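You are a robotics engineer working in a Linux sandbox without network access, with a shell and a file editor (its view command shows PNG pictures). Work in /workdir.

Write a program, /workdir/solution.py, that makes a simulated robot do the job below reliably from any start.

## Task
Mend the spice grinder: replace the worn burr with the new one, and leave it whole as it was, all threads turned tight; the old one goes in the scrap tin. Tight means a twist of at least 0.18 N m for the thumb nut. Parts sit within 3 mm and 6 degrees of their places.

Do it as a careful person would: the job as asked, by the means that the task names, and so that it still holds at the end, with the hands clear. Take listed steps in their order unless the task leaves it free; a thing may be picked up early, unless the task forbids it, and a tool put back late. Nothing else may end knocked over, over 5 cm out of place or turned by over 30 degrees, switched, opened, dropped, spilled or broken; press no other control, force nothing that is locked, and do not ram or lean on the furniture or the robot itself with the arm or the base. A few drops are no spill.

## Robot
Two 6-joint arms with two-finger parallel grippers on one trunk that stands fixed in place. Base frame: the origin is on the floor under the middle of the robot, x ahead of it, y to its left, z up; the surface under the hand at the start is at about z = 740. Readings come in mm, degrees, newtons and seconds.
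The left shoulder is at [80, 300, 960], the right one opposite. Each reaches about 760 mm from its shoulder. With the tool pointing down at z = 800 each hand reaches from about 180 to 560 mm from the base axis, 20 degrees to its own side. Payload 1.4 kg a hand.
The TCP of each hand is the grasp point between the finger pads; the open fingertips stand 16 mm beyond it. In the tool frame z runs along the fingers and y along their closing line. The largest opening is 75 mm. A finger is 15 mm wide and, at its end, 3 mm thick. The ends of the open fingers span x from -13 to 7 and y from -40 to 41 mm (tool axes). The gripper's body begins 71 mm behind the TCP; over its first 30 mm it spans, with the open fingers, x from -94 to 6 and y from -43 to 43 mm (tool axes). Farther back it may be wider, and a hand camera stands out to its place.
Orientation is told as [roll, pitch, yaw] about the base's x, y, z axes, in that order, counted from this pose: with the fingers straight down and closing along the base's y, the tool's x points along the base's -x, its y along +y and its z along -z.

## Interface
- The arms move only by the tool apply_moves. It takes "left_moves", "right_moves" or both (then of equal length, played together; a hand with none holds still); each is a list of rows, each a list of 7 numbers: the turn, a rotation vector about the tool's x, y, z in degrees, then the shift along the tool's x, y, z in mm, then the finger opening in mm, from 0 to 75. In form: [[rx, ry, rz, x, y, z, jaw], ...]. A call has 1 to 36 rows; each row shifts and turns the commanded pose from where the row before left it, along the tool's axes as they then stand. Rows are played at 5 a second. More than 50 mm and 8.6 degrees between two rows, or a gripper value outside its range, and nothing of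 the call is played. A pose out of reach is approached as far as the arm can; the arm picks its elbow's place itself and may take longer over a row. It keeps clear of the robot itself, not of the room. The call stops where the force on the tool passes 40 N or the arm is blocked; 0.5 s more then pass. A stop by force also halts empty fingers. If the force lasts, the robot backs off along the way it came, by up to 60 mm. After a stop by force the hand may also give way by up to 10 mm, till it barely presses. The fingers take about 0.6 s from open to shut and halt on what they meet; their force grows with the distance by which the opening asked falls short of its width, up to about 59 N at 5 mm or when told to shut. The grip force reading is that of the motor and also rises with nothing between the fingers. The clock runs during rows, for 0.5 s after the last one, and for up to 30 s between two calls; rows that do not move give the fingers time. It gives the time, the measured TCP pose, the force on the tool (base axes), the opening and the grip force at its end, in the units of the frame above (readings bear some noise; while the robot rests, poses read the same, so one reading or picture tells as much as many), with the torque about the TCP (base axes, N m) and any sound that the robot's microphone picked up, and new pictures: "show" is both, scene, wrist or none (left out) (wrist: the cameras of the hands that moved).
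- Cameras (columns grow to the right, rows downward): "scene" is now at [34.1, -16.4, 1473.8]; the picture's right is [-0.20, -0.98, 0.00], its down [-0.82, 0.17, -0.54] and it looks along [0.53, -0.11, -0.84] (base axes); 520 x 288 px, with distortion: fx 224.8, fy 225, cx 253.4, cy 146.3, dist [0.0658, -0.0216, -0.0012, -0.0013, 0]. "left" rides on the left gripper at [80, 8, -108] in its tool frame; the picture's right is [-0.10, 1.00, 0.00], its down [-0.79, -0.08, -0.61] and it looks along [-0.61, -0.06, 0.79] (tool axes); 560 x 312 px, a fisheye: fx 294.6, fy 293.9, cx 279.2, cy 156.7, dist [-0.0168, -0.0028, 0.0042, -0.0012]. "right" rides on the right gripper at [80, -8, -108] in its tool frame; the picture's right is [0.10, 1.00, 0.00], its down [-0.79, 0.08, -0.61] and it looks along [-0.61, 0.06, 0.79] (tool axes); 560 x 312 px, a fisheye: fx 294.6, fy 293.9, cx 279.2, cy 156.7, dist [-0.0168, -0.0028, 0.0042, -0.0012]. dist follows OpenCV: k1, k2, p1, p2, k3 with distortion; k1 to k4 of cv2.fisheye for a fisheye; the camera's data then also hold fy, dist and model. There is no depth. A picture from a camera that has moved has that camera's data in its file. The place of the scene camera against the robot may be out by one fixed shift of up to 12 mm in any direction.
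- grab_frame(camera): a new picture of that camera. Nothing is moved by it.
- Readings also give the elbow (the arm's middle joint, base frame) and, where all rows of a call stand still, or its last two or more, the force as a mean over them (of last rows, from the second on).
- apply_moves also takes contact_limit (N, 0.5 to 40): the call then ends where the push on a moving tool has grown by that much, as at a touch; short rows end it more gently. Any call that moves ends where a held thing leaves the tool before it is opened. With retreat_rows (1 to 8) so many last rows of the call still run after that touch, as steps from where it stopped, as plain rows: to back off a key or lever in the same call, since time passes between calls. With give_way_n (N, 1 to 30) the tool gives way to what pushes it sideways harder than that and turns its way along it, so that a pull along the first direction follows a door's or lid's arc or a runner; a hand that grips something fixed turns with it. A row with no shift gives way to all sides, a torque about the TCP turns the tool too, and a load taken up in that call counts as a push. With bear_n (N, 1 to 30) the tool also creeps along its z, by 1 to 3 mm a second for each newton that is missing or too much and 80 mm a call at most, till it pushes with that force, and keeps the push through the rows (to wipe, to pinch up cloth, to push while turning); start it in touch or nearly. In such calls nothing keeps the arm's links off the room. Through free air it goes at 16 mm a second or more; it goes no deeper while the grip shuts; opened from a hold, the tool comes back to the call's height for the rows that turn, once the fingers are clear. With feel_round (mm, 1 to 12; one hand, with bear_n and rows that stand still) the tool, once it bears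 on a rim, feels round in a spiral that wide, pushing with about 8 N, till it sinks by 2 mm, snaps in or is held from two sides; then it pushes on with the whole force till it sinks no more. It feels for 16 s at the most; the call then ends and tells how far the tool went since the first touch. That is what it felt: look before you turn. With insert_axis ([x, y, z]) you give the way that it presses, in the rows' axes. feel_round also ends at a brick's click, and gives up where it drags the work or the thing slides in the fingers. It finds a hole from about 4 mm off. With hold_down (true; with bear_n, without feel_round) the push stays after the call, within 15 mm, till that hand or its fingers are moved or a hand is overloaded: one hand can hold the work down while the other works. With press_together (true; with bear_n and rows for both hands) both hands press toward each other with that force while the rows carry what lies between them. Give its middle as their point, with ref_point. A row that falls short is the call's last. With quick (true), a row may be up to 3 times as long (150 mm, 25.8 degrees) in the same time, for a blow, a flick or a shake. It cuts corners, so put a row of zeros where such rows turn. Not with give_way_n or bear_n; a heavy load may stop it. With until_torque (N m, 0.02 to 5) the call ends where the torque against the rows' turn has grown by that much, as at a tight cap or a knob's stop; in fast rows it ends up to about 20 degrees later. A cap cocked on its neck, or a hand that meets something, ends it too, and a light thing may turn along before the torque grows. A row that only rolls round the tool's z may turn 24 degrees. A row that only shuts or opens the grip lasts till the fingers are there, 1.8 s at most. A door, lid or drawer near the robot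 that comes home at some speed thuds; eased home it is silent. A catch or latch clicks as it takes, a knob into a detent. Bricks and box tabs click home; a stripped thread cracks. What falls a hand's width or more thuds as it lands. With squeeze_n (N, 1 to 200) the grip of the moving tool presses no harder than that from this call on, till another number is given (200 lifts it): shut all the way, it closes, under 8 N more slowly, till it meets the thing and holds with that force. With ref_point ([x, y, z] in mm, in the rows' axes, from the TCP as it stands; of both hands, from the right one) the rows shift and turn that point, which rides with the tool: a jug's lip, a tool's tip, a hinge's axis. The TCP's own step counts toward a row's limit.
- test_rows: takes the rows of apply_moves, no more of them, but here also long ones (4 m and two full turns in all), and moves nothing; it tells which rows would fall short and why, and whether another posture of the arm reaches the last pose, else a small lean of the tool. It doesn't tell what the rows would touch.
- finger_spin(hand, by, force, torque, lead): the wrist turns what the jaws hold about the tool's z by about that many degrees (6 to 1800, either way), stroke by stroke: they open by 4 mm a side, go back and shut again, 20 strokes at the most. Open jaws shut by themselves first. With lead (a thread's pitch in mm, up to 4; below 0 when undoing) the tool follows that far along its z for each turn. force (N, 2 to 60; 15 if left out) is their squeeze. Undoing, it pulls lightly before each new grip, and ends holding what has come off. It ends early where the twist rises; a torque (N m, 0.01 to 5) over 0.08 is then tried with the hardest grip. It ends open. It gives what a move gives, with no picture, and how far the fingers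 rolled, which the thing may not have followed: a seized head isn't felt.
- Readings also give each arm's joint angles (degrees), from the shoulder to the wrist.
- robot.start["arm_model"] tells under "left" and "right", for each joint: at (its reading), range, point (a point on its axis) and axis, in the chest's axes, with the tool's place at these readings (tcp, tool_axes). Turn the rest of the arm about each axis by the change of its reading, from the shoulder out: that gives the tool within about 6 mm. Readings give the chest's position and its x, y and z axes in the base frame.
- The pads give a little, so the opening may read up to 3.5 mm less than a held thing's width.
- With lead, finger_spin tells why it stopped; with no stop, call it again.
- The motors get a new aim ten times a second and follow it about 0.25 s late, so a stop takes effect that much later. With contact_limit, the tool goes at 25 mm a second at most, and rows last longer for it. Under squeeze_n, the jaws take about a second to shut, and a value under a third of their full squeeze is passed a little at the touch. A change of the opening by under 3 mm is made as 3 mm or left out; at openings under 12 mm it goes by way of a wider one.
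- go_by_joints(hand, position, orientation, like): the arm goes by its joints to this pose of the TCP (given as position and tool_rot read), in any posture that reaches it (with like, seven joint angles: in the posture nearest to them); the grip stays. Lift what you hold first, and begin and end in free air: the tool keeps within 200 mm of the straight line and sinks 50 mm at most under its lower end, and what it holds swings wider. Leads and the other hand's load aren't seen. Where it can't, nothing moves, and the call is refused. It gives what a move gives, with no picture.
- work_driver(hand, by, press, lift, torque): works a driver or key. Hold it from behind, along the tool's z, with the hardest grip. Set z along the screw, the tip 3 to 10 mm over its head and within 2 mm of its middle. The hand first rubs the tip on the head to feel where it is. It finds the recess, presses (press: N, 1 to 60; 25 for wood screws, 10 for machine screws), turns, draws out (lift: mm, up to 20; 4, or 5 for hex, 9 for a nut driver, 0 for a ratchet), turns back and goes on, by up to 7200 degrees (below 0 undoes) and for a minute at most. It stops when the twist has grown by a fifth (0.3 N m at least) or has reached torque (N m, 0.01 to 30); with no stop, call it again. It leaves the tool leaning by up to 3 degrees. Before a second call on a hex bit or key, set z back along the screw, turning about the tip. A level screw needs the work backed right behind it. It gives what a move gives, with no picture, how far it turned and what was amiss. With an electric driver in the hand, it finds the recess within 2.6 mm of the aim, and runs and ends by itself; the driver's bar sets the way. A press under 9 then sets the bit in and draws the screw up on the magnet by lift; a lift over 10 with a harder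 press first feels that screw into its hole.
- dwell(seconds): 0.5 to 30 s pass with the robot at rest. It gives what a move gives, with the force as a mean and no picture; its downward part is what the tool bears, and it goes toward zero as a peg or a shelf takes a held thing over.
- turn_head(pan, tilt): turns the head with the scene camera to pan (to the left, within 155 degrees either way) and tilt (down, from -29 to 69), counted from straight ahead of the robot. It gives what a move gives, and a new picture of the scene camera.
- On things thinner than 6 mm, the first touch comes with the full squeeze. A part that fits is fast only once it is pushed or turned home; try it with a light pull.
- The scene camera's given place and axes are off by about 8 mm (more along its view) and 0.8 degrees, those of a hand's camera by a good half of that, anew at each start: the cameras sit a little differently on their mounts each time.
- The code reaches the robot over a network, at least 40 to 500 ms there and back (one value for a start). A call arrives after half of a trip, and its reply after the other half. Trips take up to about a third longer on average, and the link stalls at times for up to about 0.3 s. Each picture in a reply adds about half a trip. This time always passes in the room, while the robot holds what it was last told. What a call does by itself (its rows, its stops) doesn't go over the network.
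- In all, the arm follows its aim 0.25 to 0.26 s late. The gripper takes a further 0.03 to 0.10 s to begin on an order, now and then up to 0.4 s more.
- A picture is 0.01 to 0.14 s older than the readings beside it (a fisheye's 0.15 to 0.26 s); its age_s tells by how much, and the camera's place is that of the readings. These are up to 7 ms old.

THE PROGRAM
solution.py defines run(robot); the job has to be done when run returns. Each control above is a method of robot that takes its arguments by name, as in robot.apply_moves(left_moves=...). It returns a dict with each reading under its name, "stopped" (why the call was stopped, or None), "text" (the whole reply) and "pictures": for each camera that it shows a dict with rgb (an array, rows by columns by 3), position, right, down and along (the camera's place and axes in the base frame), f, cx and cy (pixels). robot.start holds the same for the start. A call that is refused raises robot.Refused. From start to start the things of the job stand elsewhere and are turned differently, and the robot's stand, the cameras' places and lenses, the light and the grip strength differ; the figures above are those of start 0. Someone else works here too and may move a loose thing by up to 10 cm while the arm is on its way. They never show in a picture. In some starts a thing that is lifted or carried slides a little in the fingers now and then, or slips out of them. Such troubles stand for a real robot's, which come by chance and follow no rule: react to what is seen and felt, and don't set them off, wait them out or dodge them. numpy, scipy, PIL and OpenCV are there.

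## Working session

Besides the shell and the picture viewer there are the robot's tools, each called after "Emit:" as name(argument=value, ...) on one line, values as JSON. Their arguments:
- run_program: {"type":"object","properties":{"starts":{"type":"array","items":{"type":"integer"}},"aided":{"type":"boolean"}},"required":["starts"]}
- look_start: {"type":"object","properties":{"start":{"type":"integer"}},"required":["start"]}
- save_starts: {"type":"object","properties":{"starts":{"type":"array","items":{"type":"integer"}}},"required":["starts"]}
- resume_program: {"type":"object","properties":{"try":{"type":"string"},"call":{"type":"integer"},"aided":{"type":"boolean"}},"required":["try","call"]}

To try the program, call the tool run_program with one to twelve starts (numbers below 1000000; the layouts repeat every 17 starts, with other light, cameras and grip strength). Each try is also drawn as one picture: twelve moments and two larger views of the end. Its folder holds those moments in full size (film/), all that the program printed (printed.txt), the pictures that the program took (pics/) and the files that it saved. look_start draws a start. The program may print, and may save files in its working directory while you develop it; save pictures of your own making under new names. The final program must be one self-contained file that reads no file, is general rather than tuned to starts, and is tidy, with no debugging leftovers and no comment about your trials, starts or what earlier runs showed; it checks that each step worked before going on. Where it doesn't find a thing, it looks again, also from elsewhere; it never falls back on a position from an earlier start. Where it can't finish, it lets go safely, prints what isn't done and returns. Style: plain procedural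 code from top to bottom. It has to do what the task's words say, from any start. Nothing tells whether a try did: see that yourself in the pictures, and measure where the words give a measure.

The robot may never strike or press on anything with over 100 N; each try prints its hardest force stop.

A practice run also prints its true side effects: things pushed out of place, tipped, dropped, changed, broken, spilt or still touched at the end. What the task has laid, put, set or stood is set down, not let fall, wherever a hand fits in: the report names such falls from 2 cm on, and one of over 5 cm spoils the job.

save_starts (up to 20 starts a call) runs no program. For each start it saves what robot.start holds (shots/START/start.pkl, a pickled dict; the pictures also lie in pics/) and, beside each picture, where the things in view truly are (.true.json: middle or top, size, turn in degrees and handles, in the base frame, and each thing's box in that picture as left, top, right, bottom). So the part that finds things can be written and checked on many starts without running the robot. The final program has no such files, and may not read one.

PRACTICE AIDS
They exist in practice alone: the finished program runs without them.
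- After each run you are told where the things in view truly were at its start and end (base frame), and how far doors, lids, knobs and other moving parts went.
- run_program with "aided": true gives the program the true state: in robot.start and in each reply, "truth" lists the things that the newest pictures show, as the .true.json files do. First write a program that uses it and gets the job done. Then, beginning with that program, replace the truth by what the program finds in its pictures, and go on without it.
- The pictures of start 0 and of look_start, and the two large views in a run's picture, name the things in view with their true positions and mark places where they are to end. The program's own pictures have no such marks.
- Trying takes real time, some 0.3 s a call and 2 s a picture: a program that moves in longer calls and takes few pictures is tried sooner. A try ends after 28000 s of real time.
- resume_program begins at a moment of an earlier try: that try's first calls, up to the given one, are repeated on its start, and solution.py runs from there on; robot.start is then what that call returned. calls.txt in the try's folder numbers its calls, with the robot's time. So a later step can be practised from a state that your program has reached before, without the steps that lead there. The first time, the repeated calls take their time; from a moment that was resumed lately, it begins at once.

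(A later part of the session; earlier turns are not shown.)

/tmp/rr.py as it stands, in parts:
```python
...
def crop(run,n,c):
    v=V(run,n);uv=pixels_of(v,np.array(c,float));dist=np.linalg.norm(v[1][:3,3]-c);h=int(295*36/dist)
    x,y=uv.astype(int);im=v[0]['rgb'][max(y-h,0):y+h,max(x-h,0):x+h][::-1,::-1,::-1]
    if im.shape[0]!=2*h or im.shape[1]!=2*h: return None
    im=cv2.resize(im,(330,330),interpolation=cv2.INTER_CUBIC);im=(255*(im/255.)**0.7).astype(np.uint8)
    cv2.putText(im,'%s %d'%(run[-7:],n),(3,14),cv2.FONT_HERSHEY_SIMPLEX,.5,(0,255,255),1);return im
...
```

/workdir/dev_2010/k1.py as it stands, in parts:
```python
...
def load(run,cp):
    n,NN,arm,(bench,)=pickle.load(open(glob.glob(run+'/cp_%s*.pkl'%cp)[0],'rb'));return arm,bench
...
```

```bash
cd /workdir; sed -n 495,582p solution.py; sed -n 1076,1125p solution.py; sed -n 395,530p runs/034_start103/calls.txt | cut -c1-140
```

```text
# ---------------------------------- The shapes of the hand and of the things ----------------------------------

TABLE = 740.0
SEAT = {"worn burr": 72.0, "new burr": 72.0, "ring": 72.0, "hopper": 78.0, "crank": 152.0, "nut": 166.0}
SHAFT_TOP = 176.0
PAD = np.array([1.0, 0.0, 11.0])


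def finger(side, slider):
    tip = [(7.1, 0, 16), (7.1, 2.8, 16), (-5.5, 0, 16.3), (-5.5, 2, 16.3)]
    middle = [(7.1, 0, -9.7), (7.1, 7, -9.7), (-24.1, 0, -9.7), (-24.1, 2, -9.7)]
    root = [(7.1, 0, -51.4), (7.1, 23.9, -51.4), (-51, 0, -51.4), (-51, 2, -51.4)]
    mount = [(x, y, z) for x in (7.2, -60) for y in (0, 25) for z in (-51, -72)]
    pieces = [(tip + middle, DARK), (middle + root, DARK), (mount, None)]
    if slider:
        pieces.append(([(x, y, z) for x in (7, -20) for y in (-34.7, 20.6) for z in (-62.6, -75)], DARK))
    return [solid(np.array(points) * [1, side, 1], colour, False) for points, colour in pieces]


FINGERS = {1: finger(1, False), -1: finger(-1, True)}
PALM = [block((-94, -45, -130), (6, 45, -71.5), None), block((-62, -45, -72), (-22, 45, -61), None)]
WRIST_AND_CAMERA = [block((-90, -45, -260), (2, 45, -130), None), block((62, -30, -150), (108, 14, -112), None)]


def shifted(piece, by):
    planes = piece["planes"].copy()
    planes[:, 3] -= planes[:, :3] @ by
    return dict(piece, planes=planes, **{key: piece[key] + by for key in ("a", "b", "middle", "faces")})


def gripper(width):
    return PALM + [shifted(piece, np.array([0, side * width / 2, 0])) for side in FINGERS for piece in FINGERS[side]]


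def hole(radius, z):
    """The mouth of a bore in the top of a part at that height, or in its underside at zero."""
    low, high = (z - 0.2, z + 0.05) if z else (-0.05, 0.2)
    return lathe([(radius, low), (radius, high)], BORE, creases=False)


def burr(colour):
    return [lathe([(16.6, 0), (16.6, 10), (9.4, 23.7)], colour, creases=False), hole(5.9, 23.7), hole(5.9, 0)]


SQUARE = [(a * half, b * half, z) for half, z in ((3.9, 151.7), (3.9, 163), (2.75, 165.5))
          for a in (-1, 1) for b in (-1, 1)]
BASE = [block((-62, -62, 2.4), (62, 62, 14.4), GREEN, 4),
        block((-49.6, -49.6, 13.4), (49.6, 49.6, 64.4), OTHER, creases=False),
        block((-55.3, -55.3, 63.4), (55.3, 55.3, 72), GREEN, 4.1),
        lathe([(26.9, 72), (26.9, 77.5)], GREEN, creases=False),
        block((-8, -75, 15), (8, -50, 45), None),
        lathe([(5.45, 72), (5.45, 151.7)], STEEL, creases=False, sides=24),
        solid(np.array(SQUARE), STEEL, False),
        lathe([(2.7, 164.5), (2.7, SHAFT_TOP)], STEEL, creases=False, sides=24)]
BASE += [lathe([(3.8, 72), (3.5, 73)], BRASS, (x, y), False, 16) for x in (-42.5, 42.5) for y in (-42.5, 42.5)]
SHAPE = {
    "nut": [lathe([(7.6, 0), (7.6, 6)], BRASS, creases=False), lathe([(12.8, 5), (12.8, 17)], BRASS),
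            hole(3.3, 17), hole(3.3, 0)],
    "crank": [block((-10.8, -10.8, 0), (10.8, 10.8, 14.1), GREEN),
              block((5, -5.9, 0.2), (75.8, 5.9, 5.8), GREEN, 1.5),
              lathe([(6, 5.8), (10.8, 22), (11.5, 27), (11.2, 32), (9.5, 34.8), (6.5, 36)],
                    None, (68.5, 0), False, 24)],
    "hopper": [lathe([(26.85, -0.5), (26.85, 25.8)], BRASS, creases=False),
               lathe([(26.85, 25.8), (45, 55.9)], BRASS),
               lathe([(9.6, 42), (9.6, 74.1)], BRASS), hole(41.7, 55.9)],
    "ring": [lathe([(22.8, 0), (22.8, 28.5)], OTHER, creases=False),
             lathe([(22.8, 28.5), (21.7, 29.8)], STEEL, creases=False), hole(18.1, 29.8), hole(18.1, 0),
             lathe([(13, 21), (13, 22)], None)],
    "worn burr": burr(DARK),
    "new burr": burr(WHITE),
    "tin": [block((-53, -43, 0), (53, 43, 4), RED)]
           + [block((x - 1.2, -43, 0), (x + 1.2, 43, 28), RED) for x in (-53.8, 53.8)]
           + [block((-53, y - 1.2, 0), (53, y + 1.2, 28), RED) for y in (-43.8, 43.8)],
    "board": [block((-50, -55, 0), (50, 55, 10), PALE)]}

FLOOR = {"board": 10.0, "tin": 4.0}
# The tilts at which a round part can lie on a table, and the same for the crank as turns about its x and y.
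RESTS = {"nut": (0, 90, 180), "ring": (0, 90), "hopper": (0, 72, 153), "crank": (0, 90, 180),
         "worn burr": (0, 118, 90, 180, 28), "new burr": (0, 118, 90, 180, 28)}
CRANK_RESTS = ((0, 0), (90, 0), (-90, 0), (180, -15))


def raised(T, by):
    return frame([0, 0, by]) @ T


def seated(name):
    return [shifted(piece, np.array([0, 0, SEAT[name]])) for piece in SHAPE[name]]
        keep_place(bench, name, T)


def waist_edge(T, view):
    """Above zero where the ring's narrow waist shows through its mouth at this pose, below zero where it fails to."""
    T = refine(SHAPE["ring"], T, doubt(2.5, 1), [view])[0]
    eye = apply(inv(T), view[1][:3, 3])
    circles = np.array([corners(SHAPE["ring"][-1:]) * [k, k, 1] for k in np.linspace(0.8, 1.2, 9)])
    at_mouth = circles + (eye - circles) * (8.3 / (eye[2] - 21.5) if eye[2] > 21.5 else 21.5 / (21.5 - eye[2]))
    circles = circles[:, (np.hypot(at_mouth[..., 0], at_mouth[..., 1]) < 16.8).all(0)]
    if circles.shape[1] < 8:
        return 0.0
    across = sample(tones(view[0], 0.6), pixels_of(view, apply(T, circles)))
    return edge_strength(across[:-4], across[4:]).mean(1).max() - 0.67


def dark_bore(T, view):
    """How much darker than its rim the place of the bore shows in the upper face of a nut that stands so."""
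    T = search(SHAPE["nut"], T, doubt([4, 4, 3], 1), [view], None, 1500, 3)[0]
    circles = np.array([[turn("z", angle) @ [radius, 0, 17 * (T[2, 2] > 0)] for angle in range(0, 360, 30)]
                        for radius in (1.2, 5.6)])
    bore, rim = np.log(sample(tones(view[0], 0.6), pixels_of(view, apply(T, circles)))[..., 0] + 10)
    return np.percentile(rim, 25) - bore.mean()


def way_up(name, T, views, sign):
    """For a part with much the same outline either way up: the one of its two poses that a sign speaks for."""
    both = T, T @ frame([0, 0, corners(SHAPE[name])[:, 2].max()], turn("x", 180))
    return max(both, key=lambda P: sum(sign(P, view) for view in views))


def look_for(arm, bench, name, views):
    """Goes close to the places where a thing seems to show in views from above. Tells whether it was at one of them."""
    ruled_out = []
    for _ in range(3):
        T, fit = recognise(bench, name, views, None, ruled_out)
        ruled_out.append(middle(name, T))
        if fit > (0.56 if behind_grinder(bench, ruled_out[-1]) else 0.25):
            supposed = SimpleNamespace(grinder=bench.grinder, fitted=bench.fitted, places={**bench.places, name: T})
            near = close_views(arm, supposed, ruled_out[-1])
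            T, fit = recognise(bench, name, near, T)
            if fit > 0.45:
                note(bench, name, way_up(name, T, near, dark_bore) if name == "nut" and abs(T[2, 2]) > 0.7 else T)
                if name == "ring" and name in bench.places:
                    keep_place(bench, name, way_up(name, T, near, waist_edge))
                return True
    return False


def find_lost(arm, bench):
395 883.7 s grab_frame
396 885.7 s apply_moves
397 887.0 s apply_moves
398 887.1 s grab_frame
399 890.0 s apply_moves
400 892.3 s apply_moves
401 894.7 s apply_moves
402 897.2 s apply_moves
403 899.4 s apply_moves
404 901.7 s apply_moves
405 901.8 s grab_frame
406 904.7 s apply_moves
407 904.8 s grab_frame
408 906.7 s apply_moves
409 908.7 s apply_moves
410 908.9 s grab_frame
411 910.8 s apply_moves
412 912.8 s apply_moves
413 913.0 s grab_frame
414 919.8 s apply_moves
415 919.9 s grab_frame
416 922.4 s apply_moves
417 922.5 s grab_frame
418 924.4 s apply_moves
419 925.6 s apply_moves
420 925.8 s grab_frame
421 927.7 s apply_moves
422 930.0 s apply_moves
423 931.6 s apply_moves
424 931.7 s grab_frame
425 937.8 s apply_moves
426 940.6 s apply_moves
427 940.7 s grab_frame
428 942.9 s apply_moves
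429 944.2 s apply_moves
430 945.5 s apply_moves
431 945.6 s grab_frame
432 948.4 s apply_moves
433 951.0 s apply_moves
434 953.5 s apply_moves
435 955.9 s apply_moves
436 958.4 s apply_moves
437 959.6 s apply_moves
438 961.6 s apply_moves
439 961.8 s grab_frame
440 967.3 s apply_moves
441 967.4 s grab_frame
442 969.8 s apply_moves
443 969.9 s grab_frame
444 972.0 s apply_moves
445 973.2 s apply_moves
446 974.5 s apply_moves
447 974.6 s grab_frame
448 976.6 s apply_moves
449 978.9 s apply_moves
450 980.1 s apply_moves
451 980.2 s grab_frame
452 985.1 s apply_moves
453 986.8 s apply_moves
454 986.9 s grab_frame
455 988.9 s apply_moves
456 990.2 s apply_moves
457 991.4 s apply_moves
458 992.6 s apply_moves
459 993.9 s apply_moves
460 994.0 s grab_frame
461 995.6 s apply_moves
462 996.9 s apply_moves
463 998.1 s apply_moves
464 999.3 s apply_moves
465 999.4 s grab_frame
466 1001.1 s apply_moves
467 1001.2 s grab_frame
468 1004.1 s apply_moves
469 1004.2 s grab_frame
470 1007.0 s apply_moves
471 1007.2 s grab_frame
472 1008.8 s apply_moves
473 1011.5 s apply_moves
474 1013.7 s apply_moves
475 1013.8 s grab_frame
476 1015.7 s apply_moves
477 1018.5 s apply_moves
478 1020.8 s apply_moves
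479 1020.9 s grab_frame
480 1022.7 s apply_moves
481 1025.6 s apply_moves
482 1027.8 s apply_moves
483 1028.0 s grab_frame
484 1030.0 s apply_moves
485 1032.6 s apply_moves
486 1034.3 s apply_moves
487 1034.4 s grab_frame
488 1036.1 s apply_moves
489 1038.1 s apply_moves
490 1038.3 s grab_frame
491 1043.6 s apply_moves
492 1043.7 s grab_frame
493 1046.4 s apply_moves
494 1046.6 s grab_frame
495 1048.5 s apply_moves
496 1049.7 s apply_moves
497 1049.8 s grab_frame
498 1051.6 s apply_moves
499 1053.9 s apply_moves
500 1055.1 s apply_moves
501 1055.3 s grab_frame
502 1060.4 s apply_moves
503 1062.0 s apply_moves
504 1062.2 s grab_frame
505 1064.2 s apply_moves
506 1065.5 s apply_moves
507 1065.6 s grab_frame
508 1067.2 s apply_moves
509 1068.4 s apply_moves
510 1069.6 s apply_moves
511 1070.9 s apply_moves
512 1071.0 s grab_frame
513 1073.4 s apply_moves
514 1073.5 s grab_frame
515 1075.2 s apply_moves
516 1076.8 s apply_moves
517 1076.9 s grab_frame
518 1080.5 s apply_moves
519 1080.6 s grab_frame
520 1082.4 s apply_moves
521 1084.5 s apply_moves
522 1084.6 s grab_frame
523 1092.4 s apply_moves
524 1092.5 s grab_frame
525 1095.0 s apply_moves
526 1096.6 s apply_moves
527 1096.8 s grab_frame
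528 1098.4 s apply_moves
529 1099.6 s apply_moves
530 1101.5 s apply_moves
```

```bash
cd /workdir; python3 - <<'E'
from PIL import Image, ImageDraw
d='runs/034_start103/pics/'
names=['425','450','452','455','458','460','462','465','470','473','477','485','487','489','493','497']
W,H=560,312
im=Image.new('RGB',(W*3,H*6))
for i,n in enumerate(names):
    p=Image.open(d+n+'_right.png').convert('RGB')
    ImageDraw.Draw(p).text((4,4),n,fill=(255,255,0))
    im.paste(p,((i%3)*W,(i//3)*H))
im.save('/tmp/ring103.png')
E
```

```text
(no output)
```

View /tmp/ring103.png

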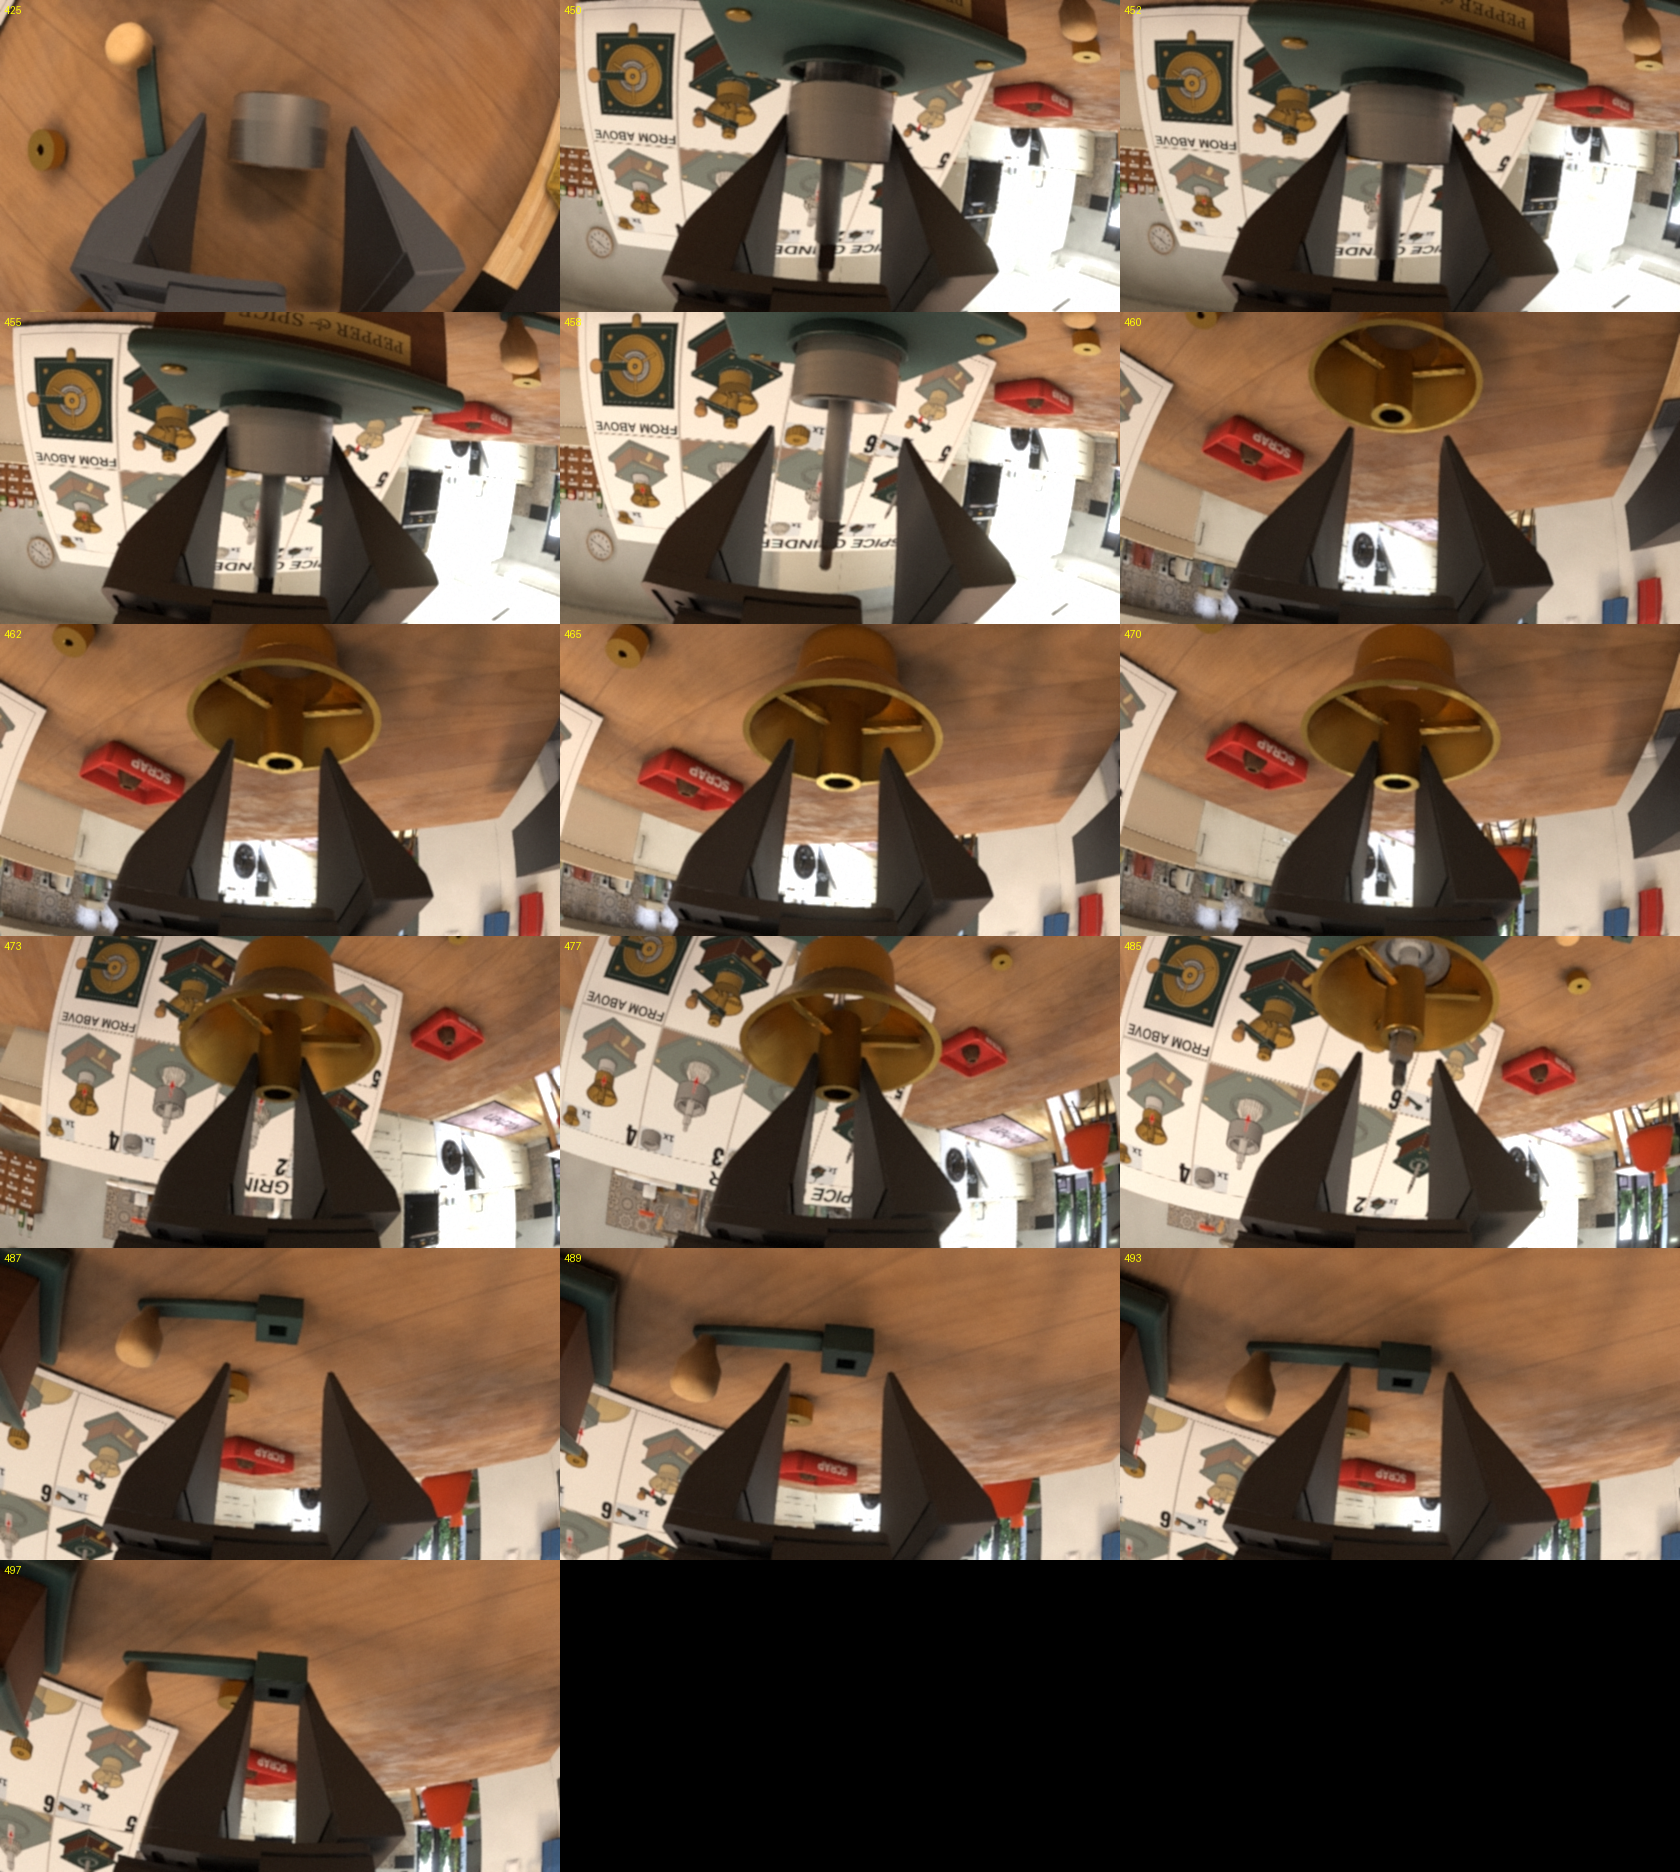

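```bash
cd /workdir; python3 - <<'E'
from PIL import Image, ImageDraw
import glob,os
d='runs/034_start103/pics/'
names=['178','180','184','189','191','193','485','507','512','514','516','518','522','526','530','534','538','695']
W,H=560,312
im=Image.new('RGB',(W*3,H*6))
for i,n in enumerate(names):
    p=Image.open(d+n+'_right.png').convert('RGB')
    ImageDraw.Draw(p).text((4,4),n,fill=(255,255,0))
    im.paste(p,((i%3)*W,(i//3)*H))
im.save('/tmp/ring103b.png')
E
ls runs/034_start103/film
```

```text
00_0s.png
01_51s.png
02_79s.png
03_170s.png
04_246s.png
05_346s.png
06_435s.png
07_604s.png
08_839s.png
09_1095s.png
10_1215s.png
11_1351s.png
```

View /tmp/ring103b.png

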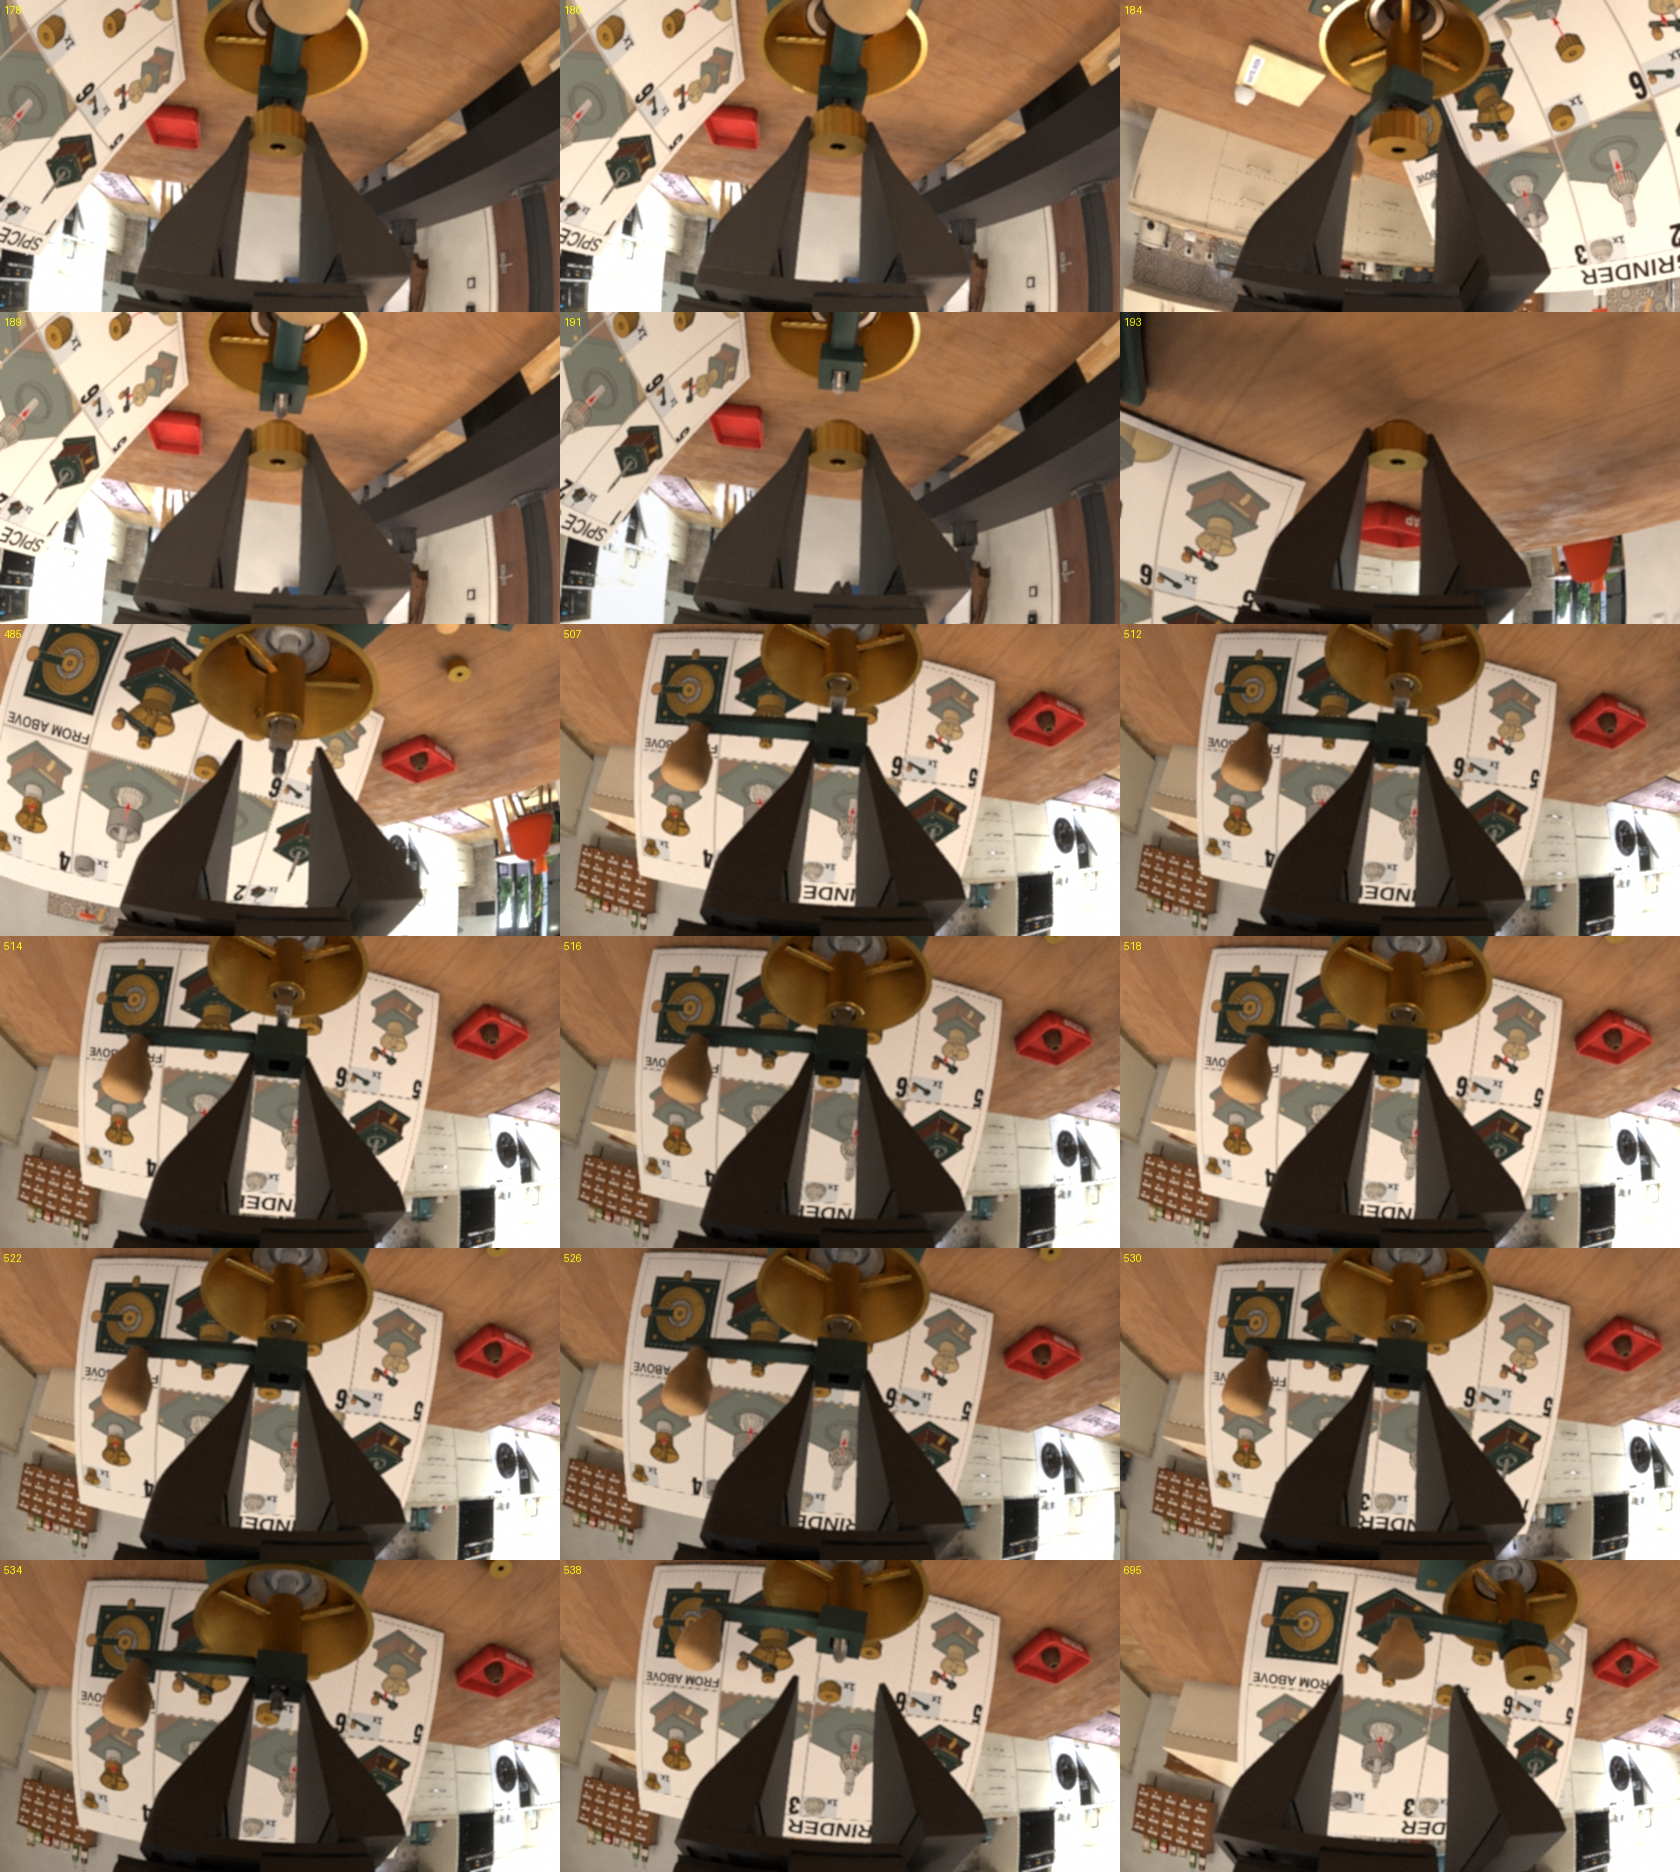

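```bash
cd /workdir; python3 - <<'E'
from PIL import Image, ImageDraw
import glob,os,json,numpy as np
def meta(f):
    return json.load(open(f[:-4]+'.json'))
ref='runs/034_start103/pics/485_right.png'
print({k:v for k,v in meta(ref).items()})
r=np.asarray(Image.open(ref).convert('RGB').resize((140,78)),float)[:30,45:100]
def brass(a):
    return ((a[...,0]>a[...,2]*2.2)&(a[...,1]>a[...,2]*1.6)&(a[...,0]>40)).astype(float)
out=[ref]
for s in (112,114,115,116,117,119,120,121):
    fs=sorted(glob.glob(f'runs/034_start{s}/pics/*_right.png'))
    fs=fs[len(fs)//2:]
    best=[]
    for f in fs:
        a=np.asarray(Image.open(f).convert('RGB').resize((140,78)),float)[:30,45:100]
        best.append((np.abs(brass(a)-brass(r)).mean(),f))
    out.append(min(best)[1])
im=Image.new('RGB',(3*600,3*420))
for i,f in enumerate(out):
    p=Image.open(f).convert('RGB').crop((185,0,385,140)).resize((600,420),Image.LANCZOS)
    ImageDraw.Draw(p).text((4,404),f,fill=(255,255,0))
    im.paste(p,((i%3)*600,(i//3)*420))
im.save('/tmp/ring103c.png')
E
```

```text
{'position': [372.8, -215.9, 968.8], 'right': [-0.5477, 0.832, -0.0878], 'down': [0.2616, 0.2699, 0.9267], 'along': [0.7948, 0.4847, -0.3655], 'f': 294.6, 'cx': 279.2, 'cy': 156.7, 'fy': 293.9, 'dist': [-0.0168, -0.0028, 0.0042, -0.0012], 'model': 'fisheye', 'age_s': 0.199}
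```

View /tmp/ring103c.png

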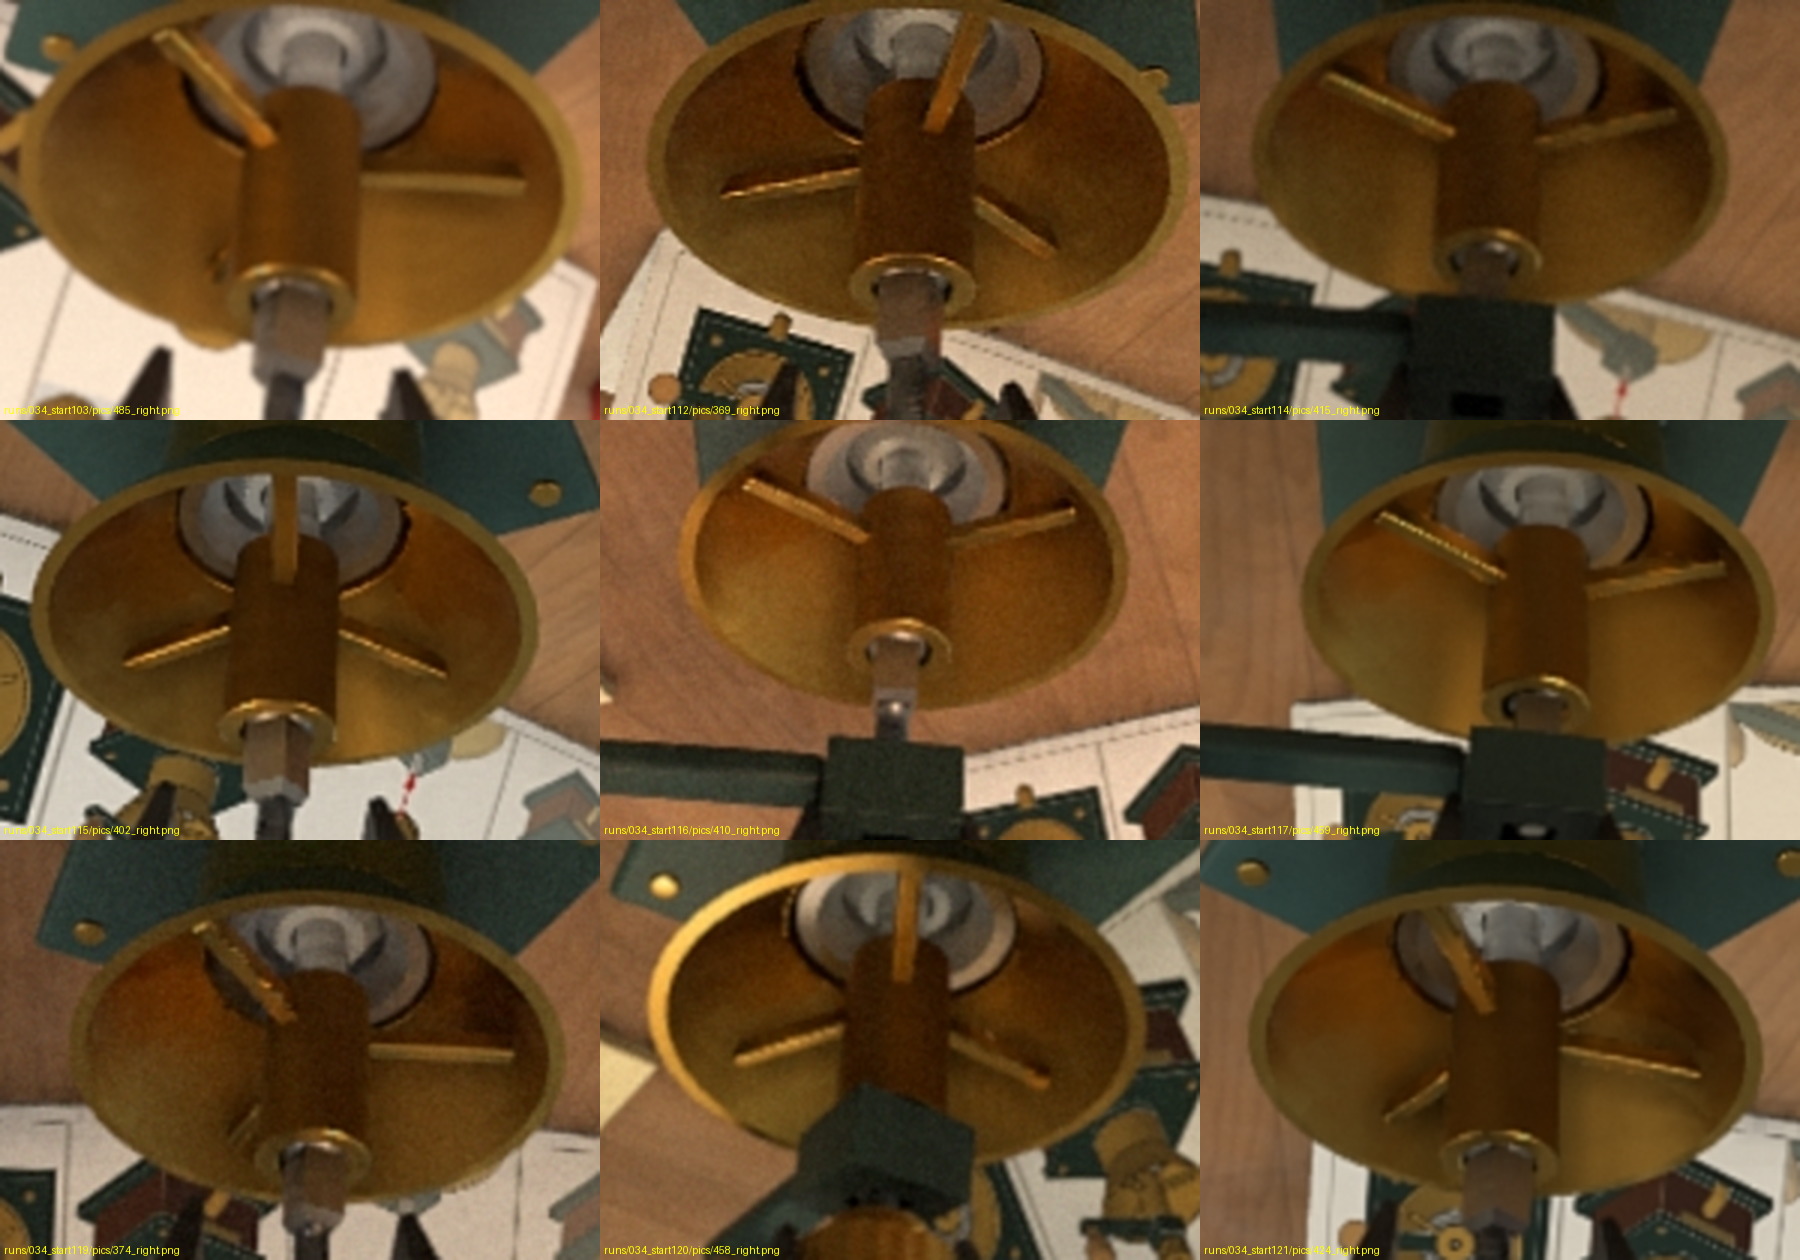

